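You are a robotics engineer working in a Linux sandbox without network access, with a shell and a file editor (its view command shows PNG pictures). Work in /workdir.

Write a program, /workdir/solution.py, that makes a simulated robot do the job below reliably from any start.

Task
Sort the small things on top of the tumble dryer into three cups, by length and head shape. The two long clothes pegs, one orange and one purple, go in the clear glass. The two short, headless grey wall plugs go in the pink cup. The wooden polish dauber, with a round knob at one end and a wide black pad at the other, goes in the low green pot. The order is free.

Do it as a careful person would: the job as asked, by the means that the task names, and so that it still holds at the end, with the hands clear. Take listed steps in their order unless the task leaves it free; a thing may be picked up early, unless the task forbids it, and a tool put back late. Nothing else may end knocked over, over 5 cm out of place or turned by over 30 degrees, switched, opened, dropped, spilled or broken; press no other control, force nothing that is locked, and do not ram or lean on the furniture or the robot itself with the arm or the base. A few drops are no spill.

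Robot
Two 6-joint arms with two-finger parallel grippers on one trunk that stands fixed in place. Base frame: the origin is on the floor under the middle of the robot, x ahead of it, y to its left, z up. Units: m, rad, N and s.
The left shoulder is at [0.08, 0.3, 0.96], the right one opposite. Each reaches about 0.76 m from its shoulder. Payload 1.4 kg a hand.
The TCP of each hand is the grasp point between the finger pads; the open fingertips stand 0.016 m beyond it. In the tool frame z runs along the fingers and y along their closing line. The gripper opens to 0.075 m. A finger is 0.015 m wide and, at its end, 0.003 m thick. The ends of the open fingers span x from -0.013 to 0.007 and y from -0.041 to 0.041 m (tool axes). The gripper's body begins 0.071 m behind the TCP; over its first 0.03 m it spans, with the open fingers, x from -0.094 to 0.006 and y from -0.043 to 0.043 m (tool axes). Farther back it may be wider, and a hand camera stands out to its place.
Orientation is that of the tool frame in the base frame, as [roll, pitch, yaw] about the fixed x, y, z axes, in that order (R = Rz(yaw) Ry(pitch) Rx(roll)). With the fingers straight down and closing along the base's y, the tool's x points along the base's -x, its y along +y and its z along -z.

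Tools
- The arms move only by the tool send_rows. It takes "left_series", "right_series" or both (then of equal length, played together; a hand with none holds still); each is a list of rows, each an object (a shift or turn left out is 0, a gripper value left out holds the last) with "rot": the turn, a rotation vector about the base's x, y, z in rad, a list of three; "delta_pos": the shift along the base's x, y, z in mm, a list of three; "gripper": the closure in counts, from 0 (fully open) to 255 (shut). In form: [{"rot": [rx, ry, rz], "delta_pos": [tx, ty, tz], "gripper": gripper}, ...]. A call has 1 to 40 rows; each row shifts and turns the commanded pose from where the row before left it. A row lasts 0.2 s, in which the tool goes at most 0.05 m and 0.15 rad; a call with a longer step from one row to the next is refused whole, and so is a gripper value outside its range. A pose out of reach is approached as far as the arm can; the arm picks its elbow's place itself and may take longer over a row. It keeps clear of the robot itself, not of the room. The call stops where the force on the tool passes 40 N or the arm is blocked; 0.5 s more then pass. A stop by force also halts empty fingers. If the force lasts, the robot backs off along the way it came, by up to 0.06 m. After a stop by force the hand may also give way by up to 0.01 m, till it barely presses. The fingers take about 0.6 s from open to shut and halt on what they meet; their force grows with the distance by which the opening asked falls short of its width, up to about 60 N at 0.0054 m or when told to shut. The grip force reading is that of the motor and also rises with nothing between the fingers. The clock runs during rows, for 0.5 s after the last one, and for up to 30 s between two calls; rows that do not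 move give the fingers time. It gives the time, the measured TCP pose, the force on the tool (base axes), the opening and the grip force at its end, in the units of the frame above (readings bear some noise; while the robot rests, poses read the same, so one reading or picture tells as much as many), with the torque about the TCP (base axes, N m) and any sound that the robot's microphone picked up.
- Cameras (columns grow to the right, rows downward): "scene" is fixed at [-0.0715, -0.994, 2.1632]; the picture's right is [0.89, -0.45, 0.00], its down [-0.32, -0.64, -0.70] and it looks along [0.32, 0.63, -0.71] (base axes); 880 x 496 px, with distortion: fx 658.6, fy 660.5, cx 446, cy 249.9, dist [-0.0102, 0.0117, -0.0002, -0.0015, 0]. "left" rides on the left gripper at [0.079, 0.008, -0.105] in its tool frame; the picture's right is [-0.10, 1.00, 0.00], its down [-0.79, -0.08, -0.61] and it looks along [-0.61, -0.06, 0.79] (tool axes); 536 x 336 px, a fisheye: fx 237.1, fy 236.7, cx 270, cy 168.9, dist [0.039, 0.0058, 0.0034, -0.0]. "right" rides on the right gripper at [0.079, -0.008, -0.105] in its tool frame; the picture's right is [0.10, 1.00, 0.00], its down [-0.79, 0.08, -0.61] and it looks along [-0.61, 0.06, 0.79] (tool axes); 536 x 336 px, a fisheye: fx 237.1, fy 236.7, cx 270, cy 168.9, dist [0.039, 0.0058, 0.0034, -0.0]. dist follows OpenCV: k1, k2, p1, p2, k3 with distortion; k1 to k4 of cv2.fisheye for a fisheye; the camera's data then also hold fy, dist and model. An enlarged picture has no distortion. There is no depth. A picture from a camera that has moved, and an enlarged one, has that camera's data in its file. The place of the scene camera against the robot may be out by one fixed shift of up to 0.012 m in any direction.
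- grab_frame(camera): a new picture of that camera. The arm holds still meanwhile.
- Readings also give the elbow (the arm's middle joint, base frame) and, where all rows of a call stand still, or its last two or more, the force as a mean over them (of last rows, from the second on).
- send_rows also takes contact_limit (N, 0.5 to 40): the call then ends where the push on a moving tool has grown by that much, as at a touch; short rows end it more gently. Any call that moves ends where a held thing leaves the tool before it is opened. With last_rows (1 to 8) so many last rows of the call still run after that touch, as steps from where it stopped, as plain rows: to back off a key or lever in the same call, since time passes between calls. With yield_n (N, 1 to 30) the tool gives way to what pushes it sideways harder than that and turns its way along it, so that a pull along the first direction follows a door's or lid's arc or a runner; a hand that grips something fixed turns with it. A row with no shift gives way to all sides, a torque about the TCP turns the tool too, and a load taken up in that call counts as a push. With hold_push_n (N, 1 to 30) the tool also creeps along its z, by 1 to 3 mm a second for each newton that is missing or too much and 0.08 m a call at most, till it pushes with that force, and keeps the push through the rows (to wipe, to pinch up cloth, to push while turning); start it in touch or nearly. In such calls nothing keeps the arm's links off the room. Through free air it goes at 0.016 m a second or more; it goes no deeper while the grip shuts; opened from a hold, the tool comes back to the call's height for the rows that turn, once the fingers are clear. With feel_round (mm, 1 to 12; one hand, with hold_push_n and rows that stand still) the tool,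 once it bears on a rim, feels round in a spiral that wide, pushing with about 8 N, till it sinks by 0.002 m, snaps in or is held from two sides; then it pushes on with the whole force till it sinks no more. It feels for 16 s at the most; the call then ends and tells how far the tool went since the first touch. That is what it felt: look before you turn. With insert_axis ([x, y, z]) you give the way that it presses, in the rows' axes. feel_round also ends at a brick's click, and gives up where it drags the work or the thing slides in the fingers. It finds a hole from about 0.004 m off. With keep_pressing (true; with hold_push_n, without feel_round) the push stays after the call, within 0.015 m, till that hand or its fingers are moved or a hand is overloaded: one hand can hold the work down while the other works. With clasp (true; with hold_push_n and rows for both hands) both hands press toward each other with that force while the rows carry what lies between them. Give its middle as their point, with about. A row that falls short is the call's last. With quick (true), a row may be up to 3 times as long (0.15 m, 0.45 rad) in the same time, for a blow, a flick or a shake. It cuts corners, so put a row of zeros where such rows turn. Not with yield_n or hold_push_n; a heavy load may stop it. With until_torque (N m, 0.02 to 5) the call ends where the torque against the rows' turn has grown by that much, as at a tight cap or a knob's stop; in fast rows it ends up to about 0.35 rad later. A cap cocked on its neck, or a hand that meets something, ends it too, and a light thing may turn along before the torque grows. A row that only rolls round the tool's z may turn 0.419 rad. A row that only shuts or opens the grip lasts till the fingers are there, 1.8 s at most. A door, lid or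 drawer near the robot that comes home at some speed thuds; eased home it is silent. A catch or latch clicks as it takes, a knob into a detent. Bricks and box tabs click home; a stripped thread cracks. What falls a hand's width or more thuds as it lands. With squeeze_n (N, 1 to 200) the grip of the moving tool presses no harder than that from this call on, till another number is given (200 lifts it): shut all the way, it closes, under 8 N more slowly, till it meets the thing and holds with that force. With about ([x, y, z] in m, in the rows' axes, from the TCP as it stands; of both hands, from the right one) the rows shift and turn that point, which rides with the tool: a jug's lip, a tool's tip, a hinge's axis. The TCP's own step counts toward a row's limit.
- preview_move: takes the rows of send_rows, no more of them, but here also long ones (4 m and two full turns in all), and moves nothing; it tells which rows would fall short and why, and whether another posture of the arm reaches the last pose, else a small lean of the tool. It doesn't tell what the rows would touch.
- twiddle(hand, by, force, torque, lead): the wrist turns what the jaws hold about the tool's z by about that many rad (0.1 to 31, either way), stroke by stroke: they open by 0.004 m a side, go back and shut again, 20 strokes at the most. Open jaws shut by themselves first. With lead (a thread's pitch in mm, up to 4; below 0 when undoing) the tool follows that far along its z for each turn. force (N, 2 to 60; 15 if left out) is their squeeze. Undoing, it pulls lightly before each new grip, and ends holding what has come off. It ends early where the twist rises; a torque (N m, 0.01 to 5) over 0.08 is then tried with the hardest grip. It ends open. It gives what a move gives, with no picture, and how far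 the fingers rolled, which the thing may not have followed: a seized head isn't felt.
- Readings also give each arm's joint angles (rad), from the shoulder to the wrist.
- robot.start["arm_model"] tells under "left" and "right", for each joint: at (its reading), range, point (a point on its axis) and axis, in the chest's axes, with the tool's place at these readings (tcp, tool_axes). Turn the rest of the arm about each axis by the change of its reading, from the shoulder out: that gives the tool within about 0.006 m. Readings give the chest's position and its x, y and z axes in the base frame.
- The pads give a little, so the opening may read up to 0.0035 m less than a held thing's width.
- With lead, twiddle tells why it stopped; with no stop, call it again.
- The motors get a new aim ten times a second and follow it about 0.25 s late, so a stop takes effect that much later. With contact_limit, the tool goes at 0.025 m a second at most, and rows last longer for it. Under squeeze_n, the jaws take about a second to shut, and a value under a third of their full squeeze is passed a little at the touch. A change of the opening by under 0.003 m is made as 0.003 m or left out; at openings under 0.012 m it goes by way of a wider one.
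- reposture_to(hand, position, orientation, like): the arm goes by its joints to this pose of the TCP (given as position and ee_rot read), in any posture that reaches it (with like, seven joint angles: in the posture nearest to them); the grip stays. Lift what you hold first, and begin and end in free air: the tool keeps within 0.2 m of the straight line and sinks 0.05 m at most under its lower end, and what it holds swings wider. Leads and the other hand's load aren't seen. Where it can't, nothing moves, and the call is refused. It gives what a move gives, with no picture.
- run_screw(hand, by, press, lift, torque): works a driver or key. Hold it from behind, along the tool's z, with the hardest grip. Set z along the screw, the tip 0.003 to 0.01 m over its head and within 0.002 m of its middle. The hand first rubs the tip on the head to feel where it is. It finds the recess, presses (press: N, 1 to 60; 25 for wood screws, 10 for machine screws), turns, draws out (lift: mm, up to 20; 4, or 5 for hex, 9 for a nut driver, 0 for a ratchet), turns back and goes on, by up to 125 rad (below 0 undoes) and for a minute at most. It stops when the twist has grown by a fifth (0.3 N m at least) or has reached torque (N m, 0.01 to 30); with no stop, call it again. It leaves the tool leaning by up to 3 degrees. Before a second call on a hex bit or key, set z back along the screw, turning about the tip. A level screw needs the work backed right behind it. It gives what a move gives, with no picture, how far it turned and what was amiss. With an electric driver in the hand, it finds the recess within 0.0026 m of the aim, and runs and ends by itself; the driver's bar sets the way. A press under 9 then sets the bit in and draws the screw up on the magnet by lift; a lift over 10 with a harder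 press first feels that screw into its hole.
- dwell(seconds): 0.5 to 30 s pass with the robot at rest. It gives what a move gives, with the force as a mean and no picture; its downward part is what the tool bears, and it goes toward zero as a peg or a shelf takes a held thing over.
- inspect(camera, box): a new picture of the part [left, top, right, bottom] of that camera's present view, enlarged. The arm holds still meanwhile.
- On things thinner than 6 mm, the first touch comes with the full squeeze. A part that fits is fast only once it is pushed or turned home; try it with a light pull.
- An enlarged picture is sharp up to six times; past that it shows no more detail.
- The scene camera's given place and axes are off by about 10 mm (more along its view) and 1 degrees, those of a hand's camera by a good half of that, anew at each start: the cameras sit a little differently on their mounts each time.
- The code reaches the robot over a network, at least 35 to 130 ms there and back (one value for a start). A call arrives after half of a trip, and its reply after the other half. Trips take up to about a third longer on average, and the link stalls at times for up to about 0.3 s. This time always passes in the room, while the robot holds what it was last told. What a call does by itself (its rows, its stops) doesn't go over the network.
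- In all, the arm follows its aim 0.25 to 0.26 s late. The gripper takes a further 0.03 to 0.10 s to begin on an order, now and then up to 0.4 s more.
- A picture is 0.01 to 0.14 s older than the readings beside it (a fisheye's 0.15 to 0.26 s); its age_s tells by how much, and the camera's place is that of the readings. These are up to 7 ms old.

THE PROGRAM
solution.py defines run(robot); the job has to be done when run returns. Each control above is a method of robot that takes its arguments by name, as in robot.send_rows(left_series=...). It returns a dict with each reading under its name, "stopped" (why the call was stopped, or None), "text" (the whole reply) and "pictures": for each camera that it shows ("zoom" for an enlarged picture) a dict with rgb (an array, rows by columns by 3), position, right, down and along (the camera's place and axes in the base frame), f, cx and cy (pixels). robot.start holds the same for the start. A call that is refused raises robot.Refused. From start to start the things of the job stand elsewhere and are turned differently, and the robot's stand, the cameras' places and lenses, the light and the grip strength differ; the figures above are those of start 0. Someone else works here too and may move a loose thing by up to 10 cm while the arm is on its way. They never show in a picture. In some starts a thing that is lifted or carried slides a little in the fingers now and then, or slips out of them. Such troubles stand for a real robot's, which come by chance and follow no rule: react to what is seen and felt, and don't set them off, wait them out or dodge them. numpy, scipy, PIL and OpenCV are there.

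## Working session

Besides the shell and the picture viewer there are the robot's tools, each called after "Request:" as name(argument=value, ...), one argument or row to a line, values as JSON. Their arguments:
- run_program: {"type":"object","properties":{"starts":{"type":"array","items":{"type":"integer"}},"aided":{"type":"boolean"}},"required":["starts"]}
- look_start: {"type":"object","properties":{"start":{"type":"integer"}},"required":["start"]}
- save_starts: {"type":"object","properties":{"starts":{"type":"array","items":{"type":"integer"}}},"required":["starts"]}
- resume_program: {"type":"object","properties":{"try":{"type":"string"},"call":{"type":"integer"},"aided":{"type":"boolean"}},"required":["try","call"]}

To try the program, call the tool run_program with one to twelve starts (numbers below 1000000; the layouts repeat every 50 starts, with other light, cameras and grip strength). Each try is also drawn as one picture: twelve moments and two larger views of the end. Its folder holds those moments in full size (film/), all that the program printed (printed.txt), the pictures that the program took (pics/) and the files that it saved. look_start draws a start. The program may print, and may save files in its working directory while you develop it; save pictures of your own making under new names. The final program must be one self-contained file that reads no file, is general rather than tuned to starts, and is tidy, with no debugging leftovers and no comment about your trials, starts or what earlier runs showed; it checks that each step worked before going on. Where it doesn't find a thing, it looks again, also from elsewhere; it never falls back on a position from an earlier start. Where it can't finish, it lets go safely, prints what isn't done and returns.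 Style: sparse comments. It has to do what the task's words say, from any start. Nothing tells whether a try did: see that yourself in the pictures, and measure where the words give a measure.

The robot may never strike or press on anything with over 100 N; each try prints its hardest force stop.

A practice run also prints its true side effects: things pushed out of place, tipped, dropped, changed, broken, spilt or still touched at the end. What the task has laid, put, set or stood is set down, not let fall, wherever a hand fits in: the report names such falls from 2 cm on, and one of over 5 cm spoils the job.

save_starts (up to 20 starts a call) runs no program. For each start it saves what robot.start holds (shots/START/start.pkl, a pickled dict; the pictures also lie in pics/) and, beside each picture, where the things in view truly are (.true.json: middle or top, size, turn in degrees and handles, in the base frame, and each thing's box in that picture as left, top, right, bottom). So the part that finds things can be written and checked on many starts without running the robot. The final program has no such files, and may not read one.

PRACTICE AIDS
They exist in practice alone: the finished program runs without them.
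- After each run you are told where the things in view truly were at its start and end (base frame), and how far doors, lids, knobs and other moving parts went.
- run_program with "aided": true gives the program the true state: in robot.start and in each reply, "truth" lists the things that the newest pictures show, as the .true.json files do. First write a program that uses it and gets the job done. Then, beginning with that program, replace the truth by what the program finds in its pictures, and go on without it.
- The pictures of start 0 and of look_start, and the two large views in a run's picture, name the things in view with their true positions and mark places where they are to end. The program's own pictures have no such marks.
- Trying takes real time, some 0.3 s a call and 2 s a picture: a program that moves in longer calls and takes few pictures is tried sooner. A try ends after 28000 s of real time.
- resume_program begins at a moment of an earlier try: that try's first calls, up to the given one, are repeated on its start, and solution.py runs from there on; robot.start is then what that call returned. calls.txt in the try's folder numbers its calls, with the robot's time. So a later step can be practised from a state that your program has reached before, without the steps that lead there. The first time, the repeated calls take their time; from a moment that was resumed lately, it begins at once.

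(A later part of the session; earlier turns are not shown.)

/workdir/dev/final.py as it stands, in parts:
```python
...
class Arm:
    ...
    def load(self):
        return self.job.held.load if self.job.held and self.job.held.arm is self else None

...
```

```bash
cd /workdir; cat src/e_job.py
```

```text
# ---------------------------------------------------------------- the job

class Job:
    def __init__(self, robot):
        self.robot, self.reply = robot, robot.start
        self.calibration = Calibration()
        self.arms = [Arm(self, side) for side in SIGN]
        self.fixtures = {name: Thing(name, kind) for name, kind in KINDS.items() if not kind.grips}
        self.items = [Thing(name, KINDS[name]) for name in ("orange peg", "dauber", "purple peg", "plug", "plug")]
        self.middle, self.held = None, None
        self.random = np.random.default_rng(0)

    def cup_of(self, thing):
        return self.fixtures[GOALS[thing.name]]

    def obstacles(self, *apart):
        carried = self.held and self.held.thing
        return [t for t in [*self.fixtures.values(), *self.items] if t.pose is not None and t not in (carried, *apart)]

    def exposure(self, places):
        """A cost for carrying the held thing near the top's edge or over a wrong cup."""
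        cost = 40 * np.maximum(np.abs(places[:, :2] - self.middle).max(1) - HALF_TOP + 0.04, 0)
        for cup in self.obstacles(self.cup_of(self.held.thing)):
            if cup.kind.hollow:
                cost += 3 * np.clip(2.2 - np.linalg.norm(places[:, :2] - cup.pose[:2], axis=1) / cup.kind.solid[2], 0, 1)
        return cost.mean()

    # Looking

    def picture(self, arm):
        view = View(self.robot.grab_frame(camera=arm.side)["pictures"][arm.side], arm.side, self.reply, arm.params, arm.load)
        if len(self.calibration.views) < 36:
            self.calibration.add(view)
            if self.middle is not None:
                self.calibration.solve([0.006, 0.003, 0.002])
        if self.middle is not None:
            view.confine(self.middle)
        return view

    def make_way(self, arm):
        for other in self.arms:
            if other is not arm:
                other.travel(other.mirrored(PARK))

    def look_round(self, afresh):
        """Pictures of the whole top by both hands: from the usual places, or from new ones."""
        views = []
        for arm in self.arms:
            self.make_way(arm)
            for q, part in zip(arm.mirrored(SURVEY), PARTS * [1, SIGN[arm.side]]):
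                arm.travel(self.viewpoint(arm, self.middle + part, views) if afresh else q)
                arm.grip(0)
                views.append(self.picture(arm))
        return views

    def survey(self):
        views = self.look_round(False)
        if self.middle is None:
            self.calibrate(views)
        self.take_stock(views)
        for _ in range(2):
            if any(not t.done and not (t.seen and self.cup_of(t).seen) for t in self.items):
                self.take_stock(self.look_round(True), anew=False)

    def calibrate(self, views):
        calibration = self.calibration
        for side in SIGN:
            calibration.add(View(self.robot.start["pictures"][side], side, self.robot.start, calibration.params[side]))
            calibration.add_tip([v for v in views if v.side == side])
        calibration.solve([0.06, 0.06, 0.03, 0.03, 0.015, 0.015, 0.008, 0.004, 0.004] + [0.002] * 5)
        self.middle = find_top(views)
        for v in views:
            v.develop(calibration.params[v.side])
            v.confine(self.middle)
        self.take_stock(views)
        for thing in self.obstacles():
            if thing.kind.yaws != FACING:
                level = TABLE + thing.kind.shape[thing.kind.dark:, :, 2].mean()
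                matches = [(v, fit(thing.kind, [v], thing.pose, 0.01)) for v in views
                           if np.linalg.norm(thing.pose[:2] - v.at[:2]) < 1.5 * (v.at[2] - level)]
                calibration.add_sightings([(v, np.r_[m.pose[:2], level]) for v, m in matches if m.score > 0.35 and m.share > 0.7])
        calibration.solve([0.004, 0.002, 0.002, 0.002])

    def take_stock(self, views, anew=True):
        """Find what stands on the top, and see which of the coloured things are in their cups."""
        things = {t: t.pose for t in [*self.fixtures.values(), *sorted(self.items, key=lambda t: t.done)] if anew or not t.seen}
        for thing in things:
            thing.pose = None
        for thing, last in things.items():
            self.locate(thing, views)
            if thing.seen:
                thing.done = False
            elif thing not in self.items:
                thing.pose = last
            elif thing.kind.cue in HUES and self.cup_of(thing).pose is not None:
                thing.done = colour_inside(thing, self.cup_of(thing), views) > (0.35 if thing.done else 0.55)

    def locate(self, thing, views):
        best, others = 1.2 if thing.done else 1.0, self.obstacles()
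        for kind in (KINDS[name] for name in KINDS if name.endswith(thing.name)):
            for match in search(kind, views, self.middle, others):
                if match.score / kind.least > best:
                    best, thing.kind, thing.pose = match.score / kind.least, kind, match.pose
        thing.seen = thing.pose is not None

    def viewpoint(self, arm, place, taken):
        """Joint readings from which the hand's camera sees a place well, and from a new side."""
        q = arm.mirrored(self.random.uniform([-1.1, -0.4, BENT, -0.3, -0.7, -1.9], [0.6, 1.1, 2.4, 1.42, 0.7, 1.9], (40000, 6)))
        p, R = arm.pose(q)
        at, axes = next(v for v in self.calibration.views if v.side == arm.side).in_tool(arm.params)
        at = p + R @ at
        sight = np.r_[place, TABLE] - at
        off = np.linalg.norm(np.einsum("ni,nij->nj", unit(sight), R @ axes) - unit(np.array([0, -0.33, 1])), axis=1)
        cost = 6 * off + 8 * np.linalg.norm(sight, axis=1) + 3 * unit(sight)[:, 2] + 0.3 * np.linalg.norm(q - arm.q, axis=1)
        for v in taken:
            cost += 20 * np.maximum(0.1 - np.linalg.norm(at - v.at, axis=1), 0)
        few = np.argsort(np.where(p[:, 2] > SAFE + 0.01, cost, np.inf))[:150]
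        cloud = placed(arm.points()[::2], p[few], R[few])
        cost = cost[few] + crowding(clearance(cloud, self.obstacles()), 0.04) + np.where(cloud[..., 2].min(1) < SAFE, 1000, 0)
        return q[few[cost.argmin()]]

    def check_place(self, arm, thing, shift):
        """How far a close look places a thing from its pose; the given shift if the look cannot tell."""
        view = self.picture(arm)
        match = fit(thing.kind, [view], thing.pose, 0.014, 0.01)
        edge_on = thing.name == "glass" and view.at[2] < TABLE + thing.kind.solid[3] + 0.035
        if match.share < 0.45 or edge_on:
            return shift
        found, clear = np.r_[(match.pose - thing.pose)[:2], 0], match.score > thing.kind.least
        confirmed = thing.doubted is not None and np.linalg.norm((thing.doubted - thing.pose)[:2]) < 0.01
        if not confirmed and not (clear and np.linalg.norm(found) < 0.011):
            thing.doubted = thing.pose
            raise Trouble(f"the {thing.name} is not seen in its place")
        return found if clear else shift

    # Planning

    def options(self, thing):
        kind = thing.kind
        tilts = np.arange(0, 1.35, 0.12) if kind.yaws == ROUND else np.r_[np.arange(-0.45, 0.8, 0.15), 0.81, 0.85, 0.88]
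        for arm, grip, tilt in itertools.product(self.arms, kind.grips, tilts):
            _, p, R, _ = grasp_steps(kind, grip, tilt, kind.widths[0])
            yield Plan(thing, arm, grip, tilt, (kind.shape.reshape(-1, 3) - p[0]) @ R[0])

    def plan_release(self, plan, limit=100):
        cup = self.cup_of(plan.thing)
        filled = 0.006 * sum(t.done and self.cup_of(t) is cup for t in self.items)
        points = np.vstack([plan.load, hand_points(plan.thing.kind.widths[1])])
        # The thing's long part has to hang down in front of the fingers.
        if plan.grip[0] * np.cos(plan.grip[1]) <= 0:
            return cheapest(plan.arm, cup, release_steps(plan, cup, filled), points, self.obstacles(plan.thing, cup), limit)

    def lay_steps(self, plans):
        """For each plan, the step that lays the thing where it is best taken for its cup, the same way up as it lay."""
        thing, yaws, top = plans[0].thing, np.arange(0, 2 * np.pi, 0.35), Thing("top", None, np.zeros(3))
        spots = grid(self.middle[0] + np.arange(-0.22, 0.1, 0.025), self.middle[1] + np.arange(-0.225, 0.23, 0.025), yaws)
        places, axes, onward = spots * [1, 1, 0], turn(2, spots[:, 2]), np.full(len(spots), HOPELESS)
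        for then in self.options(thing):
            if release := self.plan_release(then):
                cost, p, R, rise = (a[0] for a in grasp_steps(thing.kind, then.grip, then.tilt, thing.kind.widths[0]))
                onward = np.minimum(onward, cost + release.cost + then.arm.strain(places + TABLE * UP + axes @ p, axes @ R, rise))
        if thing.kind.yaws == ROUND:
            onward = onward.reshape(-1, len(yaws)).min(1).repeat(len(yaws))
        cost = onward + crowding(clearance(places[:, None] + TABLE * UP, self.obstacles(thing)), 0.11)
        return [cheapest(plan.arm, top, (cost, places + axes @ plan.grasp.p, axes @ plan.grasp.R, np.full(len(spots), HOVER)),
                         np.vstack([plan.load, hand_points(plan.opening)]), self.obstacles(thing)) for plan in plans]

    def plan(self, thing):
        """The best grasp with its release, or the best grasp to lay the thing elsewhere first."""
        plans = []
        for plan in self.options(thing):
            for opening in thing.kind.widths[:2]:
                steps = grasp_steps(thing.kind, plan.grip, plan.tilt, opening)
                limit = plan.grasp.cost if plan.grasp else 100
                if grasp := cheapest(plan.arm, thing, steps, hand_points(opening), self.obstacles(), limit):
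                    plan.grasp, plan.opening = grasp, opening
            plans += [plan] if plan.grasp else []
        plans.sort(key=lambda plan: plan.grasp.cost)
        best, limit = None, HOPELESS
        for plan in plans:
            if plan.grasp.cost < limit and (release := self.plan_release(plan, limit - plan.grasp.cost)):
                best, limit = replace(plan, release=release), plan.grasp.cost + release.cost
        if plans and limit > DETOUR + plans[0].grasp.cost + 1:
            for plan, lay in zip(plans, self.lay_steps(plans[:5])):
                if lay and (cost := DETOUR * thing.tries + plan.grasp.cost + lay.cost) < limit:
                    best, limit = plan, cost
        if not best:
            raise Trouble(f"no way is found to take the {thing.name} to the {GOALS[thing.name]}")
        return best

    # Doing

    def approach(self, arm, thing, step, opening=None):
        """Come down to just above a step's pose, looking on the way; gives that pose as the looks correct it."""
        p, R = step.at(thing)
        arm.travel(arm.upward(p + step.rise * UP, R)[-1])
        if opening:
            arm.grip(opening)
        shift = self.check_place(arm, thing, np.zeros(3))
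        arm.follow(arm.upward(p + shift + step.rise * UP, R)[::-1], 0.018)
        shift = self.check_place(arm, thing, shift)
        thing.doubted = None
        return p + shift, R

    def check_hold(self):
        if self.held.arm.width < EMPTY:
            raise Trouble(f"the {self.held.thing.name} has slipped out")

    def open_and_rise(self, arm, opening, rise):
        self.held = None
        arm.grip(opening)
        p, R = arm.pose()
        arm.line(p + rise * UP, R)

    def take(self, thing):
        plan = self.plan(thing)
        arm, (least, most), lying = plan.arm, thing.kind.widths[2:], thing.kind.yaws != ROUND
        self.make_way(arm)
        p, R = self.approach(arm, thing, plan.grasp, plan.opening)
        arm.line(p + (0.016 if lying else 0.022) * UP, R, tries=3)
        arm.line(p - 0.004 * lying * UP, R, 0.006, 1 if lying else 2)
        self.held = plan
        arm.grip(0)
        if not least < arm.width < most:
            self.open_and_rise(arm, plan.opening, HOVER)
            raise Trouble(f"the fingers missed the {thing.name}")
        arm.line(p + HOVER * UP, R, 0.008)
        self.check_hold()

    def deliver(self):
        plan = self.held
        thing, arm, cup = plan.thing, plan.arm, self.cup_of(plan.thing)
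        p, R = self.approach(arm, cup, plan.release)
        self.check_hold()
        arm.line(p + plan.release.rise * UP, R, tries=3)
        arm.line(p + 0.012 * UP, R, 0.01)
        arm.line(p, R, 0.005, 2)
        self.check_hold()
        thing.done, thing.seen, thing.pose = True, False, None
        self.open_and_rise(arm, thing.kind.widths[1], plan.release.rise)

    def put_down(self):
        """Lay what is still held on a free spot, or else back where it was."""
        plan = self.held
        if plan and plan.arm.width > EMPTY:
            arm, (step,) = plan.arm, self.lay_steps([plan])
            p, R = (step.p + TABLE * UP, step.R) if step else plan.grasp.at(plan.thing)
            above = arm.upward(p + HOVER * UP, R)
            arm.travel(above[-1])
            arm.follow(above[::-1], 0.018)
            arm.line(p - 0.002 * UP, R, 0.006)
            self.open_and_rise(arm, plan.opening, HOVER)
        self.held = None

    def next_thing(self):
        ready = [t for t in self.items if t.seen and self.cup_of(t).seen and t.tries < 6]
        return min(ready, key=lambda t: (t.tries, t.name != "dauber"), default=None)

    def work(self):
        """Sort what there is, then look at the top again, until a look finds nothing left to do."""
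        for _ in range(16):
            try:
                self.put_down()
                self.survey()
                if not self.next_thing():
                    break
                while thing := self.next_thing():
                    thing.tries += 1
                    self.take(thing)
                    if not self.held.release:
                        break
                    self.deliver()
            except (Trouble, self.robot.Refused) as trouble:
                print(f"Looking again: {trouble}")

    def finish(self):
        try:
            self.put_down()
            self.make_way(None)
        except (Trouble, self.robot.Refused) as trouble:
            print(f"The hands are not clear: {trouble}")
        for thing in self.items:
            if not thing.done:
                where = "was not found" if thing.pose is None else "is still on the top"
                print(f"Not done: the {thing.name} for the {GOALS[thing.name]} {where}")


def run(robot):
    job = Job(robot)
    job.work()
    job.finish()
```

Request:
run_program(
  starts=[40,41,42,43,44,45,46,47,48,49],
  aided=false,
)

```text
start 40: the program ran to its end; ended at 302 s after 156 calls; force stops 0; side effects: none; picture: runs/016_start40/film.png
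truly, at the start (base frame, m): grey wall plug middle [0.582, 0.108, 0.854], turned 137.0 degrees; dose cup top [0.669, 0.116, 0.854], turned -146.0 degrees; grey wall plug middle [0.582, 0.213, 0.854], turned -61.0 degrees; orange clothes peg middle [0.419, -0.075, 0.855], turned -75.0 degrees; tooth glass top [0.602, -0.072, 0.862], turned -161.0 degrees; purple clothes peg middle [0.465, -0.193, 0.855], turned 156.0 degrees; polish dauber middle [0.555, 0.035, 0.892], turned 172.0 degrees; travel pot top [0.729, 0.017, 0.854], turned 174.0 degrees; tumble dryer start button middle [0.394, -0.295, 0.76], slid to -0.0 (shut 0.0, open 0.002); purple clothes peg jaw middle [0.47, -0.184, 0.855], turned to -0.0 degrees (shut 0.0, open 20.0); tumble dryer power button middle [0.394, -0.19, 0.76], slid to -0.0 (shut 0.0, open 0.002); tumble dryer water tank middle [0.468, 0.148, 0.768], slid to 0.0 (shut 0.0, open 0.2); orange clothes peg jaw middle [0.409, -0.076, 0.855], turned to -0.0 degrees (shut 0.0, open 20.0); tumble dryer program dial middle [0.386, -0.035, 0.776], turned to -0.0 degrees (shut 0.0, open 315.0); tooth glass middle [0.602, -0.072, 0.896], turned -161.0 degrees; pink dosing cup middle [0.669, 0.116, 0.88], turned -146.0 degrees
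truly, at the end (base frame, m): grey wall plug middle [0.68, 0.103, 0.872], turned -97.0 degrees; orange clothes peg middle [0.606, -0.074, 0.887], turned -141.0 degrees; tooth glass top [0.602, -0.072, 0.862], turned -161.0 degrees; purple clothes peg middle [0.607, -0.079, 0.898], turned -158.0 degrees; polish dauber middle [0.728, 0.016, 0.896], turned 176.0 degrees; travel pot top [0.729, 0.017, 0.854], turned 174.0 degrees; tumble dryer start button middle [0.394, -0.295, 0.76], slid to -0.0 (shut 0.0, open 0.002); tumble dryer power button middle [0.394, -0.19, 0.76], slid to -0.0 (shut 0.0, open 0.002)
truly, parts that move: tumble dryer start button slides from 0 (shut) to 2 (open) mm: -0 at the start, -0 to -0 on the way, -0 at the end; purple clothes peg jaw turns from 0 (shut) to 20 (open) degrees: -0 at the start, -0 to -0 on the way, -0 at the end; tumble dryer power button slides from 0 (shut) to 2 (open) mm: -0 at the start, -0 to -0 on the way, -0 at the end; tumble dryer water tank slides from 0 (shut) to 200 (open) mm: 0 at the start, 0 to 0 on the way, 0 at the end; orange clothes peg jaw turns from 0 (shut) to 20 (open) degrees: -0 at the start, -0 to -0 on the way, -0 at the end; tumble dryer program dial turns from 0 (shut) to 315 (open) degrees: -0 at the start, -0 to -0 on the way, -0 at the end

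start 41: the program ran to its end; ended at 378 s after 198 calls; force stops 0; side effects: none; picture: runs/016_start41/film.png
truly, at the start (base frame, m): grey wall plug middle [0.48, 0.143, 0.854], turned 180.0 degrees; dose cup top [0.691, 0.169, 0.854], turned -168.0 degrees; grey wall plug middle [0.446, 0.192, 0.854], turned -24.0 degrees; orange clothes peg middle [0.44, -0.099, 0.855], turned 122.0 degrees; tooth glass top [0.549, -0.064, 0.862], turned -51.0 degrees; purple clothes peg middle [0.519, -0.257, 0.855], turned 25.0 degrees; polish dauber middle [0.652, -0.05, 0.892], turned -165.0 degrees; travel pot top [0.674, 0.025, 0.854], turned -164.0 degrees; purple clothes peg jaw middle [0.522, -0.267, 0.855], turned to -0.0 degrees (shut 0.0, open 20.0); tumble dryer start button middle [0.344, -0.295, 0.76], slid to -0.0 (shut 0.0, open 0.002); tumble dryer power button middle [0.344, -0.19, 0.76], slid to -0.0 (shut 0.0, open 0.002); tumble dryer water tank middle [0.418, 0.148, 0.768], slid to 0.0 (shut 0.0, open 0.2); orange clothes peg jaw middle [0.449, -0.095, 0.855], turned to -0.0 degrees (shut 0.0, open 20.0); tooth glass middle [0.549, -0.064, 0.896], turned -51.0 degrees; tumble dryer program dial middle [0.336, -0.035, 0.776], turned to -0.0 degrees (shut 0.0, open 315.0); pink dosing cup middle [0.691, 0.169, 0.88], turned -168.0 degrees
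truly, at the end (base frame, m): dose cup top [0.694, 0.168, 0.854], turned -168.0 degrees; orange clothes peg middle [0.552, -0.066, 0.887], turned -156.0 degrees; tooth glass top [0.549, -0.064, 0.862], turned -51.0 degrees; purple clothes peg middle [0.552, -0.068, 0.899], turned -159.0 degrees; polish dauber middle [0.678, 0.029, 0.896], turned 165.0 degrees; travel pot top [0.675, 0.025, 0.854], turned -164.0 degrees; tumble dryer start button middle [0.344, -0.295, 0.76], slid to -0.0 (shut 0.0, open 0.002)
truly, parts that move: purple clothes peg jaw turns from 0 (shut) to 20 (open) degrees: -0 at the start, -0 to -0 on the way, -0 at the end; tumble dryer start button slides from 0 (shut) to 2 (open) mm: -0 at the start, -0 to -0 on the way, -0 at the end; tumble dryer power button slides from 0 (shut) to 2 (open) mm: -0 at the start, -0 to -0 on the way, -0 at the end; tumble dryer water tank slides from 0 (shut) to 200 (open) mm: 0 at the start, 0 to 0 on the way, 0 at the end; orange clothes peg jaw turns from 0 (shut) to 20 (open) degrees: -0 at the start, -0 to -0 on the way, -0 at the end; tumble dryer program dial turns from 0 (shut) to 315 (open) degrees: -0 at the start, -0 to -0 on the way, -0 at the end; spin dryer lid turns from 0 (shut) to 100 (open) degrees: -0 at the start, -0 to -0 on the way, -0 at the end; detergent cupboard light button slides from 0 (shut) to 2 (open) mm: -0 at the start, -0 to -0 on the way, -0 at the end

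start 42: the program ran to its end; ended at 419 s after 215 calls; force stops 0; side effects: none; picture: runs/016_start42/film.png
truly, at the start (base frame, m): grey wall plug middle [0.628, -0.031, 0.854], turned -170.0 degrees; dose cup top [0.685, 0.157, 0.854], turned -66.0 degrees; grey wall plug middle [0.566, 0.231, 0.854], turned -134.0 degrees; orange clothes peg middle [0.443, -0.315, 0.855], turned 15.0 degrees; tooth glass top [0.612, -0.166, 0.862], turned 52.0 degrees; purple clothes peg middle [0.502, -0.315, 0.855], turned 88.0 degrees; polish dauber middle [0.489, -0.141, 0.892], turned 148.0 degrees; travel pot top [0.559, -0.051, 0.854], turned -60.0 degrees; orange clothes peg jaw middle [0.444, -0.325, 0.855], turned to -0.0 degrees (shut 0.0, open 20.0); purple clothes peg jaw middle [0.512, -0.317, 0.855], turned to -0.0 degrees (shut 0.0, open 20.0); tumble dryer start button middle [0.394, -0.295, 0.76], slid to -0.0 (shut 0.0, open 0.002); tumble dryer power button middle [0.394, -0.19, 0.76], slid to -0.0 (shut 0.0, open 0.002); tumble dryer water tank middle [0.468, 0.148, 0.768], slid to 0.0 (shut 0.0, open 0.2); tooth glass middle [0.612, -0.166, 0.896], turned 52.0 degrees; tumble dryer program dial middle [0.386, -0.035, 0.776], turned to -0.0 degrees (shut 0.0, open 315.0); green travel pot middle [0.559, -0.051, 0.868], turned -60.0 degrees
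truly, at the end (base frame, m): grey wall plug middle [0.686, 0.158, 0.866], turned -103.0 degrees; dose cup top [0.685, 0.156, 0.854], turned -66.0 degrees; orange clothes peg middle [0.614, -0.17, 0.9], turned -167.0 degrees; tooth glass top [0.612, -0.166, 0.862], turned 52.0 degrees; polish dauber middle [0.561, -0.048, 0.896], turned 154.0 degrees; travel pot top [0.559, -0.051, 0.854], turned -60.0 degrees; tumble dryer start button middle [0.394, -0.295, 0.76], slid to -0.0 (shut 0.0, open 0.002); tumble dryer power button middle [0.394, -0.19, 0.76], slid to -0.0 (shut 0.0, open 0.002)
truly, parts that move: orange clothes peg jaw turns from 0 (shut) to 20 (open) degrees: -0 at the start, -0 to -0 on the way, -0 at the end; purple clothes peg jaw turns from 0 (shut) to 20 (open) degrees: -0 at the start, -0 to -0 on the way, -0 at the end; tumble dryer start button slides from 0 (shut) to 2 (open) mm: -0 at the start, -0 to -0 on the way, -0 at the end; tumble dryer power button slides from 0 (shut) to 2 (open) mm: -0 at the start, -0 to -0 on the way, -0 at the end; tumble dryer water tank slides from 0 (shut) to 200 (open) mm: 0 at the start, 0 to 0 on the way, 0 at the end; tumble dryer program dial turns from 0 (shut) to 315 (open) degrees: -0 at the start, -0 to -0 on the way, -0 at the end; spin dryer lid turns from 0 (shut) to 100 (open) degrees: -0 at the start, -0 to -0 on the way, -0 at the end; detergent cupboard light button slides from 0 (shut) to 2 (open) mm: -0 at the start, -0 to -0 on the way, -0 at the end
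Looking again: no way is found to take the plug to the pink cup

start 43: the program ran to its end; ended at 292 s after 154 calls; force stops 0; side effects: none; picture: runs/016_start43/film.png
truly, at the start (base frame, m): grey wall plug middle [0.519, 0.097, 0.854], turned 27.0 degrees; dose cup top [0.616, 0.209, 0.854], turned -27.0 degrees; grey wall plug middle [0.45, 0.18, 0.854], turned -141.0 degrees; orange clothes peg middle [0.416, -0.28, 0.855], turned 163.0 degrees; purple clothes peg middle [0.459, -0.209, 0.855], turned 76.0 degrees; polish dauber middle [0.479, -0.074, 0.892], turned -82.0 degrees; travel pot top [0.57, -0.107, 0.854], turned -89.0 degrees; orange clothes peg jaw middle [0.42, -0.271, 0.855], turned to -0.0 degrees (shut 0.0, open 20.0); purple clothes peg jaw middle [0.468, -0.213, 0.855], turned to -0.0 degrees (shut 0.0, open 20.0); tumble dryer start button middle [0.344, -0.295, 0.76], slid to -0.0 (shut 0.0, open 0.002); tooth glass middle [0.547, -0.215, 0.896], turned 7.0 degrees; tumble dryer power button middle [0.344, -0.19, 0.76], slid to -0.0 (shut 0.0, open 0.002); tumble dryer water tank middle [0.418, 0.148, 0.768], slid to 0.0 (shut 0.0, open 0.2); pink dosing cup middle [0.616, 0.209, 0.88], turned -27.0 degrees; green travel pot middle [0.57, -0.107, 0.868], turned -89.0 degrees; tumble dryer program dial middle [0.336, -0.035, 0.776], turned to -0.0 degrees (shut 0.0, open 315.0)
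truly, at the end (base frame, m): grey wall plug middle [0.619, 0.209, 0.858], turned 81.0 degrees; dose cup top [0.617, 0.209, 0.854], turned -28.0 degrees; grey wall plug middle [0.616, 0.222, 0.858], turned -61.0 degrees; tooth glass top [0.547, -0.215, 0.862], turned 8.0 degrees; purple clothes peg middle [0.549, -0.22, 0.9], turned -171.0 degrees; polish dauber middle [0.576, -0.104, 0.896], turned -88.0 degrees; travel pot top [0.57, -0.107, 0.854], turned -89.0 degrees; tumble dryer start button middle [0.344, -0.295, 0.76], slid to -0.0 (shut 0.0, open 0.002); purple clothes peg jaw middle [0.549, -0.21, 0.9], turned to -0.0 degrees (shut 0.0, open 20.0); tooth glass middle [0.547, -0.215, 0.896], turned 8.0 degrees
truly, parts that move: orange clothes peg jaw turns from 0 (shut) to 20 (open) degrees: -0 at the start, -0 to -0 on the way, -0 at the end; purple clothes peg jaw turns from 0 (shut) to 20 (open) degrees: -0 at the start, -0 to -0 on the way, -0 at the end; tumble dryer start button slides from 0 (shut) to 2 (open) mm: -0 at the start, -0 to -0 on the way, -0 at the end; tumble dryer power button slides from 0 (shut) to 2 (open) mm: -0 at the start, -0 to -0 on the way, -0 at the end; tumble dryer water tank slides from 0 (shut) to 200 (open) mm: 0 at the start, 0 to 0 on the way, 0 at the end; tumble dryer program dial turns from 0 (shut) to 315 (open) degrees: -0 at the start, -0 to -0 on the way, -0 at the end; spin dryer lid turns from 0 (shut) to 100 (open) degrees: -0 at the start, -0 to -0 on the way, -0 at the end; dehumidifier dial turns from 0 (shut) to 180 (open) degrees: 0 at the start, 0 to 0 on the way, 0 at the end

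start 44: the program ran to its end; ended at 286 s after 154 calls; force stops 0; side effects: none; picture: runs/016_start44/film.png
truly, at the start (base frame, m): grey wall plug middle [0.459, 0.087, 0.854], turned -162.0 degrees; dose cup top [0.664, 0.14, 0.854], turned -179.0 degrees; grey wall plug middle [0.469, 0.148, 0.854], turned -100.0 degrees; orange clothes peg middle [0.479, -0.194, 0.855], turned 124.0 degrees; tooth glass top [0.604, -0.143, 0.862], turned 37.0 degrees; purple clothes peg middle [0.421, -0.183, 0.855], turned -118.0 degrees; polish dauber middle [0.533, 0.179, 0.892], turned -40.0 degrees; travel pot top [0.554, 0.091, 0.854], turned 56.0 degrees; purple clothes peg jaw middle [0.414, -0.177, 0.855], turned to -0.0 degrees (shut 0.0, open 20.0); tumble dryer start button middle [0.394, -0.245, 0.76], slid to -0.0 (shut 0.0, open 0.002); orange clothes peg jaw middle [0.488, -0.19, 0.855], turned to -0.0 degrees (shut 0.0, open 20.0); tumble dryer water tank middle [0.468, 0.198, 0.768], slid to 0.0 (shut 0.0, open 0.2); tumble dryer power button middle [0.394, -0.14, 0.76], slid to -0.0 (shut 0.0, open 0.002); tooth glass middle [0.604, -0.143, 0.896], turned 37.0 degrees; green travel pot middle [0.554, 0.091, 0.868], turned 56.0 degrees; tumble dryer program dial middle [0.386, 0.015, 0.776], turned to -0.0 degrees (shut 0.0, open 315.0)
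truly, at the end (base frame, m): grey wall plug middle [0.672, 0.144, 0.865], turned 169.0 degrees; dose cup top [0.664, 0.14, 0.854], turned -180.0 degrees; grey wall plug middle [0.664, 0.138, 0.858], turned -111.0 degrees; tooth glass top [0.604, -0.143, 0.862], turned 37.0 degrees; purple clothes peg middle [0.607, -0.148, 0.9], turned -162.0 degrees; polish dauber middle [0.556, 0.092, 0.896], turned -47.0 degrees; travel pot top [0.554, 0.091, 0.854], turned 55.0 degrees; tumble dryer start button middle [0.394, -0.245, 0.76], slid to -0.0 (shut 0.0, open 0.002)
truly, parts that move: purple clothes peg jaw turns from 0 (shut) to 20 (open) degrees: -0 at the start, -0 to -0 on the way, -0 at the end; tumble dryer start button slides from 0 (shut) to 2 (open) mm: -0 at the start, -0 to -0 on the way, -0 at the end; orange clothes peg jaw turns from 0 (shut) to 20 (open) degrees: -0 at the start, -0 to -0 on the way, -0 at the end; tumble dryer water tank slides from 0 (shut) to 200 (open) mm: 0 at the start, 0 to 0 on the way, 0 at the end; tumble dryer power button slides from 0 (shut) to 2 (open) mm: -0 at the start, -0 to -0 on the way, -0 at the end; tumble dryer program dial turns from 0 (shut) to 315 (open) degrees: -0 at the start, -0 to -0 on the way, -0 at the end

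start 45: the program ran to its end; ended at 340 s after 182 calls; force stops 0; side effects: none; picture: runs/016_start45/film.png
truly, at the start (base frame, m): grey wall plug middle [0.494, -0.036, 0.854], turned -101.0 degrees; dose cup top [0.669, 0.213, 0.854], turned 67.0 degrees; grey wall plug middle [0.431, 0.194, 0.854], turned 84.0 degrees; orange clothes peg middle [0.439, -0.085, 0.855], turned 153.0 degrees; tooth glass top [0.622, -0.179, 0.862], turned -136.0 degrees; purple clothes peg middle [0.523, -0.217, 0.855], turned -47.0 degrees; polish dauber middle [0.553, -0.054, 0.892], turned 149.0 degrees; travel pot top [0.717, -0.019, 0.854], turned -57.0 degrees; tumble dryer start button middle [0.394, -0.245, 0.76], slid to -0.0 (shut 0.0, open 0.002); purple clothes peg jaw middle [0.515, -0.222, 0.855], turned to -0.0 degrees (shut 0.0, open 20.0); tumble dryer water tank middle [0.468, 0.198, 0.768], slid to 0.0 (shut 0.0, open 0.2); tumble dryer power button middle [0.394, -0.14, 0.76], slid to -0.0 (shut 0.0, open 0.002); orange clothes peg jaw middle [0.444, -0.078, 0.855], turned to -0.0 degrees (shut 0.0, open 20.0); tooth glass middle [0.622, -0.179, 0.896], turned -136.0 degrees; pink dosing cup middle [0.669, 0.213, 0.88], turned 67.0 degrees; tumble dryer program dial middle [0.386, 0.015, 0.776], turned to -0.0 degrees (shut 0.0, open 315.0)
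truly, at the end (base frame, m): grey wall plug middle [0.681, 0.222, 0.858], turned -137.0 degrees; orange clothes peg middle [0.619, -0.181, 0.894], turned -155.0 degrees; tooth glass top [0.622, -0.179, 0.862], turned -136.0 degrees; purple clothes peg middle [0.634, -0.18, 0.895], turned -163.0 degrees; polish dauber middle [0.714, -0.018, 0.896], turned 143.0 degrees; travel pot top [0.717, -0.019, 0.854], turned -57.0 degrees; tumble dryer start button middle [0.394, -0.245, 0.76], slid to -0.0 (shut 0.0, open 0.002)
truly, parts that move: tumble dryer start button slides from 0 (shut) to 2 (open) mm: -0 at the start, -0 to -0 on the way, -0 at the end; purple clothes peg jaw turns from 0 (shut) to 20 (open) degrees: -0 at the start, -0 to -0 on the way, -0 at the end; tumble dryer water tank slides from 0 (shut) to 200 (open) mm: 0 at the start, 0 to 0 on the way, 0 at the end; tumble dryer power button slides from 0 (shut) to 2 (open) mm: -0 at the start, -0 to -0 on the way, -0 at the end; orange clothes peg jaw turns from 0 (shut) to 20 (open) degrees: -0 at the start, -0 to -0 on the way, -0 at the end; tumble dryer program dial turns from 0 (shut) to 315 (open) degrees: -0 at the start, -0 to -0 on the way, -0 at the end
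Looking again: the orange peg is not seen in its place

start 46: the program ran to its end; ended at 373 s after 197 calls; force stops 0; side effects: none; picture: runs/016_start46/film.png
truly, at the start (base frame, m): grey wall plug middle [0.514, -0.004, 0.854], turned 50.0 degrees; dose cup top [0.741, 0.11, 0.854], turned -144.0 degrees; grey wall plug middle [0.554, 0.052, 0.854], turned 121.0 degrees; orange clothes peg middle [0.452, -0.108, 0.855], turned -89.0 degrees; tooth glass top [0.664, -0.188, 0.862], turned -46.0 degrees; purple clothes peg middle [0.439, -0.205, 0.855], turned 15.0 degrees; polish dauber middle [0.686, -0.075, 0.892], turned 49.0 degrees; travel pot top [0.766, -0.006, 0.854], turned -111.0 degrees; purple clothes peg jaw middle [0.44, -0.215, 0.855], turned to -0.0 degrees (shut 0.0, open 20.0); tumble dryer start button middle [0.394, -0.245, 0.76], slid to -0.0 (shut 0.0, open 0.002); tumble dryer water tank middle [0.468, 0.198, 0.768], slid to 0.0 (shut 0.0, open 0.2); orange clothes peg jaw middle [0.442, -0.107, 0.855], turned to -0.0 degrees (shut 0.0, open 20.0); tumble dryer power button middle [0.394, -0.14, 0.76], slid to -0.0 (shut 0.0, open 0.002); tooth glass middle [0.664, -0.188, 0.896], turned -46.0 degrees; tumble dryer program dial middle [0.386, 0.015, 0.776], turned to -0.0 degrees (shut 0.0, open 315.0); salt block middle [0.785, -0.244, 0.88], turned -88.0 degrees
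truly, at the end (base frame, m): tooth glass top [0.665, -0.188, 0.862], turned -46.0 degrees; purple clothes peg middle [0.665, -0.194, 0.905], turned 170.0 degrees; polish dauber middle [0.765, -0.006, 0.896], turned 65.0 degrees; travel pot top [0.767, -0.005, 0.854], turned -111.0 degrees; tumble dryer start button middle [0.394, -0.245, 0.76], slid to -0.0 (shut 0.0, open 0.002); tumble dryer water tank middle [0.468, 0.198, 0.768], slid to 0.0 (shut 0.0, open 0.2)
truly, parts that move: purple clothes peg jaw turns from 0 (shut) to 20 (open) degrees: -0 at the start, -0 to -0 on the way, -0 at the end; tumble dryer start button slides from 0 (shut) to 2 (open) mm: -0 at the start, -0 to -0 on the way, -0 at the end; tumble dryer water tank slides from 0 (shut) to 200 (open) mm: 0 at the start, 0 to 0 on the way, 0 at the end; orange clothes peg jaw turns from 0 (shut) to 20 (open) degrees: -0 at the start, -0 to -0 on the way, -0 at the end; tumble dryer power button slides from 0 (shut) to 2 (open) mm: -0 at the start, -0 to -0 on the way, -0 at the end; tumble dryer program dial turns from 0 (shut) to 315 (open) degrees: -0 at the start, -0 to -0 on the way, -0 at the end

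start 47: the program ran to its end; ended at 295 s after 155 calls; force stops 0; side effects: none; picture: runs/016_start47/film.png
truly, at the start (base frame, m): grey wall plug middle [0.52, 0.204, 0.854], turned -168.0 degrees; dose cup top [0.6, 0.104, 0.854], turned -128.0 degrees; grey wall plug middle [0.568, 0.18, 0.854], turned 104.0 degrees; orange clothes peg middle [0.465, -0.083, 0.855], turned 94.0 degrees; tooth glass top [0.674, -0.245, 0.862], turned 87.0 degrees; purple clothes peg middle [0.419, -0.266, 0.855], turned -49.0 degrees; polish dauber middle [0.687, -0.055, 0.892], turned 67.0 degrees; travel pot top [0.738, 0.082, 0.854], turned 32.0 degrees; purple clothes peg jaw middle [0.411, -0.271, 0.855], turned to -0.0 degrees (shut 0.0, open 20.0); tumble dryer start button middle [0.344, -0.295, 0.76], slid to -0.0 (shut 0.0, open 0.002); tumble dryer power button middle [0.344, -0.19, 0.76], slid to -0.0 (shut 0.0, open 0.002); tumble dryer water tank middle [0.418, 0.148, 0.768], slid to 0.0 (shut 0.0, open 0.2); orange clothes peg jaw middle [0.475, -0.084, 0.855], turned to -0.0 degrees (shut 0.0, open 20.0); tooth glass middle [0.674, -0.245, 0.896], turned 87.0 degrees; pink dosing cup middle [0.6, 0.104, 0.88], turned -128.0 degrees; tumble dryer program dial middle [0.336, -0.035, 0.776], turned to -0.0 degrees (shut 0.0, open 315.0)
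truly, at the end (base frame, m): grey wall plug middle [0.604, 0.097, 0.864], turned 22.0 degrees; tooth glass top [0.674, -0.245, 0.862], turned 87.0 degrees; polish dauber middle [0.739, 0.084, 0.896], turned 58.0 degrees; travel pot top [0.738, 0.082, 0.854], turned 32.0 degrees; tumble dryer start button middle [0.344, -0.295, 0.76], slid to -0.0 (shut 0.0, open 0.002)
truly, parts that move: purple clothes peg jaw turns from 0 (shut) to 20 (open) degrees: -0 at the start, -0 to -0 on the way, -0 at the end; tumble dryer start button slides from 0 (shut) to 2 (open) mm: -0 at the start, -0 to -0 on the way, -0 at the end; tumble dryer power button slides from 0 (shut) to 2 (open) mm: -0 at the start, -0 to -0 on the way, -0 at the end; tumble dryer water tank slides from 0 (shut) to 200 (open) mm: 0 at the start, 0 to 0 on the way, 0 at the end; orange clothes peg jaw turns from 0 (shut) to 20 (open) degrees: -0 at the start, -0 to -0 on the way, -0 at the end; tumble dryer program dial turns from 0 (shut) to 315 (open) degrees: -0 at the start, -0 to -0 on the way, -0 at the end; dehumidifier dial turns from 0 (shut) to 180 (open) degrees: 0 at the start, 0 to 0 on the way, 0 at the end; detergent cupboard light button slides from 0 (shut) to 2 (open) mm: -0 at the start, -0 to -0 on the way, -0 at the end

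start 48: the program ran to its end; ended at 426 s after 223 calls; force stops 0; side effects: none; picture: runs/016_start48/film.png
truly, at the start (base frame, m): grey wall plug middle [0.401, 0.202, 0.854], turned 127.0 degrees; dose cup top [0.655, 0.224, 0.854], turned -148.0 degrees; grey wall plug middle [0.544, 0.227, 0.854], turned 119.0 degrees; orange clothes peg middle [0.496, -0.186, 0.855], turned 67.0 degrees; tooth glass top [0.61, -0.21, 0.862], turned 31.0 degrees; purple clothes peg middle [0.49, -0.296, 0.855], turned -115.0 degrees; polish dauber middle [0.511, 0.003, 0.892], turned 29.0 degrees; travel pot top [0.644, -0.043, 0.854], turned 71.0 degrees; purple clothes peg jaw middle [0.481, -0.291, 0.855], turned to -0.0 degrees (shut 0.0, open 20.0); tumble dryer start button middle [0.344, -0.295, 0.76], slid to -0.0 (shut 0.0, open 0.002); orange clothes peg jaw middle [0.505, -0.191, 0.855], turned to -0.0 degrees (shut 0.0, open 20.0); tumble dryer power button middle [0.344, -0.19, 0.76], slid to -0.0 (shut 0.0, open 0.002); tumble dryer water tank middle [0.418, 0.148, 0.768], slid to 0.0 (shut 0.0, open 0.2); tooth glass middle [0.61, -0.21, 0.896], turned 31.0 degrees; pink dosing cup middle [0.655, 0.224, 0.88], turned -148.0 degrees; tumble dryer program dial middle [0.336, -0.035, 0.776], turned to -0.0 degrees (shut 0.0, open 315.0)
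truly, at the end (base frame, m): dose cup top [0.656, 0.224, 0.854], turned -148.0 degrees; orange clothes peg middle [0.613, -0.227, 0.901], turned -176.0 degrees; tooth glass top [0.616, -0.223, 0.862], turned 32.0 degrees; polish dauber middle [0.639, -0.043, 0.896], turned 23.0 degrees; travel pot top [0.644, -0.043, 0.854], turned 71.0 degrees; tumble dryer start button middle [0.344, -0.295, 0.76], slid to -0.0 (shut 0.0, open 0.002); tumble dryer power button middle [0.344, -0.19, 0.76], slid to -0.0 (shut 0.0, open 0.002)
truly, parts that move: purple clothes peg jaw turns from 0 (shut) to 20 (open) degrees: -0 at the start, -0 to -0 on the way, -0 at the end; tumble dryer start button slides from 0 (shut) to 2 (open) mm: -0 at the start, -0 to -0 on the way, -0 at the end; orange clothes peg jaw turns from 0 (shut) to 20 (open) degrees: -0 at the start, -0 to -0 on the way, -0 at the end; tumble dryer power button slides from 0 (shut) to 2 (open) mm: -0 at the start, -0 to -0 on the way, -0 at the end; tumble dryer water tank slides from 0 (shut) to 200 (open) mm: 0 at the start, 0 to 0 on the way, 0 at the end; tumble dryer program dial turns from 0 (shut) to 315 (open) degrees: -0 at the start, -0 to -0 on the way, -0 at the end; spin dryer lid turns from 0 (shut) to 100 (open) degrees: -0 at the start, -0 to -0 on the way, -0 at the end; detergent cupboard light button slides from 0 (shut) to 2 (open) mm: -0 at the start, -0 to -0 on the way, -0 at the end
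Looking again: the orange peg is not seen in its place

start 49: the program ran to its end; ended at 377 s after 186 calls; force stops 0; side effects: none; picture: runs/016_start49/film.png
truly, at the start (base frame, m): grey wall plug middle [0.493, 0.001, 0.854], turned -13.0 degrees; dose cup top [0.634, 0.096, 0.854], turned 97.0 degrees; grey wall plug middle [0.558, 0.12, 0.854], turned -93.0 degrees; orange clothes peg middle [0.544, -0.085, 0.855], turned -44.0 degrees; tooth glass top [0.685, -0.099, 0.862], turned 123.0 degrees; purple clothes peg middle [0.443, -0.302, 0.855], turned -59.0 degrees; polish dauber middle [0.556, 0.065, 0.892], turned 136.0 degrees; travel pot top [0.725, 0.085, 0.854], turned -139.0 degrees; purple clothes peg jaw middle [0.434, -0.306, 0.855], turned to -0.0 degrees (shut 0.0, open 20.0); tumble dryer start button middle [0.344, -0.295, 0.76], slid to -0.0 (shut 0.0, open 0.002); tumble dryer power button middle [0.344, -0.19, 0.76], slid to -0.0 (shut 0.0, open 0.002); tumble dryer water tank middle [0.418, 0.148, 0.768], slid to 0.0 (shut 0.0, open 0.2); orange clothes peg jaw middle [0.536, -0.091, 0.855], turned to -0.0 degrees (shut 0.0, open 20.0); tumble dryer program dial middle [0.336, -0.035, 0.776], turned to -0.0 degrees (shut 0.0, open 315.0); pink dosing cup middle [0.634, 0.096, 0.88], turned 97.0 degrees; tooth glass middle [0.685, -0.099, 0.896], turned 123.0 degrees
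truly, at the end (base frame, m): grey wall plug middle [0.634, 0.093, 0.858], turned -114.0 degrees; grey wall plug middle [0.64, 0.104, 0.858], turned 59.0 degrees; tooth glass top [0.685, -0.099, 0.862], turned 123.0 degrees; purple clothes peg middle [0.695, -0.101, 0.927], turned -161.0 degrees; polish dauber middle [0.733, 0.081, 0.896], turned 134.0 degrees; travel pot top [0.726, 0.085, 0.854], turned -140.0 degrees; tumble dryer start button middle [0.344, -0.295, 0.76], slid to -0.0 (shut 0.0, open 0.002); tumble dryer power button middle [0.344, -0.19, 0.76], slid to -0.0 (shut 0.0, open 0.002)
truly, parts that move: purple clothes peg jaw turns from 0 (shut) to 20 (open) degrees: -0 at the start, -0 to -0 on the way, -0 at the end; tumble dryer start button slides from 0 (shut) to 2 (open) mm: -0 at the start, -0 to -0 on the way, -0 at the end; tumble dryer power button slides from 0 (shut) to 2 (open) mm: -0 at the start, -0 to -0 on the way, -0 at the end; tumble dryer water tank slides from 0 (shut) to 200 (open) mm: 0 at the start, 0 to 0 on the way, 0 at the end; orange clothes peg jaw turns from 0 (shut) to 20 (open) degrees: -0 at the start, -0 to -0 on the way, -0 at the end; tumble dryer program dial turns from 0 (shut) to 315 (open) degrees: -0 at the start, -0 to -0 on the way, -0 at the end
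Looking again: the purple peg is not seen in its place
```

```bash
cd /workdir; for s in 40 41 42 43 44 45 46 47 48 49; do echo "== $s: $(ls runs/016_start$s | tr '\n' ' ') pics: $(ls runs/016_start$s/pics/*.png | wc -l)"; cat runs/016_start$s/printed.txt; done; ls runs/016_start40/film runs/016_start40/pics | head -120; cat runs/016_start40/pics/$(ls runs/016_start40/pics | grep json | tail -1)
```

```text
== 40: calls.txt film film.png pics printed.txt solution.py  pics: 43
== 41: calls.txt film film.png pics printed.txt solution.py  pics: 55
== 42: calls.txt film film.png pics printed.txt solution.py  pics: 65
Looking again: no way is found to take the plug to the pink cup
== 43: calls.txt film film.png pics printed.txt solution.py  pics: 43
== 44: calls.txt film film.png pics printed.txt solution.py  pics: 43
== 45: calls.txt film film.png pics printed.txt solution.py  pics: 55
Looking again: the orange peg is not seen in its place
== 46: calls.txt film film.png pics printed.txt solution.py  pics: 55
== 47: calls.txt film film.png pics printed.txt solution.py  pics: 43
== 48: calls.txt film film.png pics printed.txt solution.py  pics: 67
Looking again: the orange peg is not seen in its place
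== 49: calls.txt film film.png pics printed.txt solution.py  pics: 55
Looking again: the purple peg is not seen in its place
runs/016_start40/film:
00_0s.png
01_18s.png
02_40s.png
03_73s.png
04_92s.png
05_112s.png
06_135s.png
07_160s.png
08_188s.png
09_223s.png
10_264s.png
11_302s.png

runs/016_start40/pics:
000_left.json
000_left.png
000_right.json
000_right.png
000_scene.json
000_scene.png
008_left.json
008_left.png
010_left.json
010_left.png
013_left.json
013_left.png
016_left.json
016_left.png
018_left.json
018_left.png
024_right.json
024_right.png
026_right.json
026_right.png
029_right.json
029_right.png
032_right.json
032_right.png
034_right.json
034_right.png
040_left.json
040_left.png
042_left.json
042_left.png
051_left.json
051_left.png
053_left.json
053_left.png
068_right.json
068_right.png
071_right.json
071_right.png
079_right.json
079_right.png
082_right.json
082_right.png
091_right.json
091_right.png
093_right.json
093_right.png
102_right.json
102_right.png
104_right.json
104_right.png
115_left.json
115_left.png
117_left.json
117_left.png
128_left.json
128_left.png
130_left.json
130_left.png
140_left.json
140_left.png
142_left.json
142_left.png
150_left.json
150_left.png
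153_left.json
153_left.png
164_left.json
164_left.png
166_left.json
166_left.png
168_left.json
168_left.png
171_left.json
171_left.png
173_left.json
173_left.png
177_right.json
177_right.png
180_right.json
180_right.png
182_right.json
182_right.png
184_right.json
184_right.png
186_right.json
186_right.png
{"position": [0.4957, -0.0383, 1.0956], "right": [-0.3384, -0.7713, -0.539], "down": [-0.8523, 0.0085, 0.5228], "along": [-0.3987, 0.6363, -0.6603], "f": 237.1, "cx": 270.0, "cy": 168.9, "fy": 236.7, "dist": [0.039, 0.0058, 0.0034, -0.0], "model": "fisheye", "age_s": 0.236}
```

View /workdir/runs/016_start49/film.png

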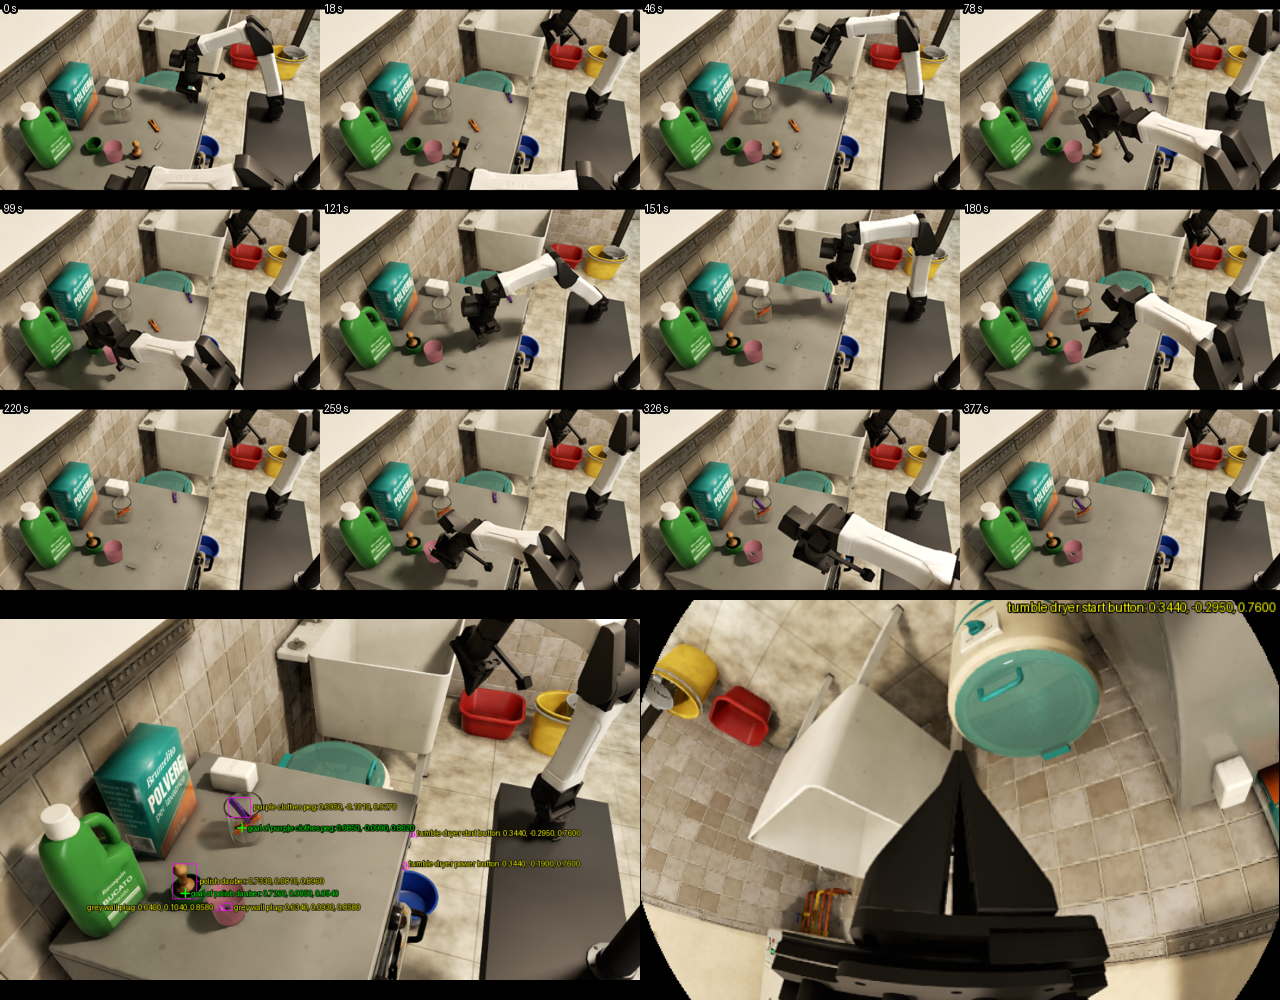

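```bash
cd /workdir/dev; cat > cups.py <<'EOF'
"""cups.py RUN start:pinkx,pinky,glassx,glassy,potx,poty ...  -> dev/m.png"""
import sys, glob, json, numpy as np, cv2
run = sys.argv[1]
def proj(j, P):
    d = np.array([j["right"], j["down"], j["along"]]) @ (P - np.array(j["position"]))
    r = np.hypot(d[0], d[1]); t = np.arctan2(r, d[2])
    k = 1 + t*t*np.polyval(j["dist"][::-1], t*t)
    return d[:2] / r * t * k * [j["f"], j["fy"]] + [j["cx"], j["cy"]]
rows = []
S = 210
for a in sys.argv[2:]:
    s, v = a.split(":"); v = np.array(v.split(","), float).reshape(-1, 2)
    fs = sorted(f for f in glob.glob(f"../runs/{run}_start{s}/pics/*.json") if "scene" not in f)[-10:]
    row = []
    for xy, z, n in zip(v, (0.88, 0.9, 0.89), (3, 2, 1)):
        P = np.r_[xy, z]; c = []
        for f in fs:
            j = json.load(open(f)); uv = proj(j, P); d = np.array(j["position"]) - P
            if 50 < uv[0] < 486 and 25 < uv[1] < 300 and not (uv[1] > 150 and abs(uv[0]-270) < 40 + (uv[1]-150)*0.8):
                c.append((np.hypot(*d[:2]) / d[2] + (0 if n == 3 else 4*np.linalg.norm(d)), f, uv, np.linalg.norm(d)))
        c.sort(key=lambda t: t[0])
        for k in range(n):
            if k < len(c):
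                _, f, uv, dist = c[k]; im = cv2.imread(f[:-4] + "png"); h = 237 * 0.075 / dist
                M = np.array([[S/2/h, 0, S/2 - uv[0]*S/2/h], [0, S/2/h, S/2 - uv[1]*S/2/h]])
                t = cv2.warpAffine(im, M, (S, S), flags=cv2.INTER_CUBIC)
                cv2.putText(t, s + " " + f.split("/")[-1][:5], (3, 14), 0, 0.45, (0, 255, 255), 1)
            else: t = np.zeros((S, S, 3), np.uint8)
            row.append(t)
    rows.append(np.hstack(row))
cv2.imwrite("m.png", np.vstack(rows))
EOF
python cups.py 016 40:.669,.116,.602,-.072,.729,.017 41:.694,.168,.549,-.064,.675,.025 42:.685,.156,.612,-.166,.559,-.051 43:.617,.209,.547,-.215,.57,-.107 44:.664,.14,.604,-.143,.554,.091; cp m.png m1.png
python cups.py 016 45:.669,.213,.622,-.179,.717,-.019 46:.741,.11,.665,-.188,.767,-.005 47:.6,.104,.674,-.245,.738,.082 48:.656,.224,.616,-.223,.644,-.043 49:.634,.096,.685,-.099,.726,.085; cp m.png m2.png
```

```text
(no output)
```

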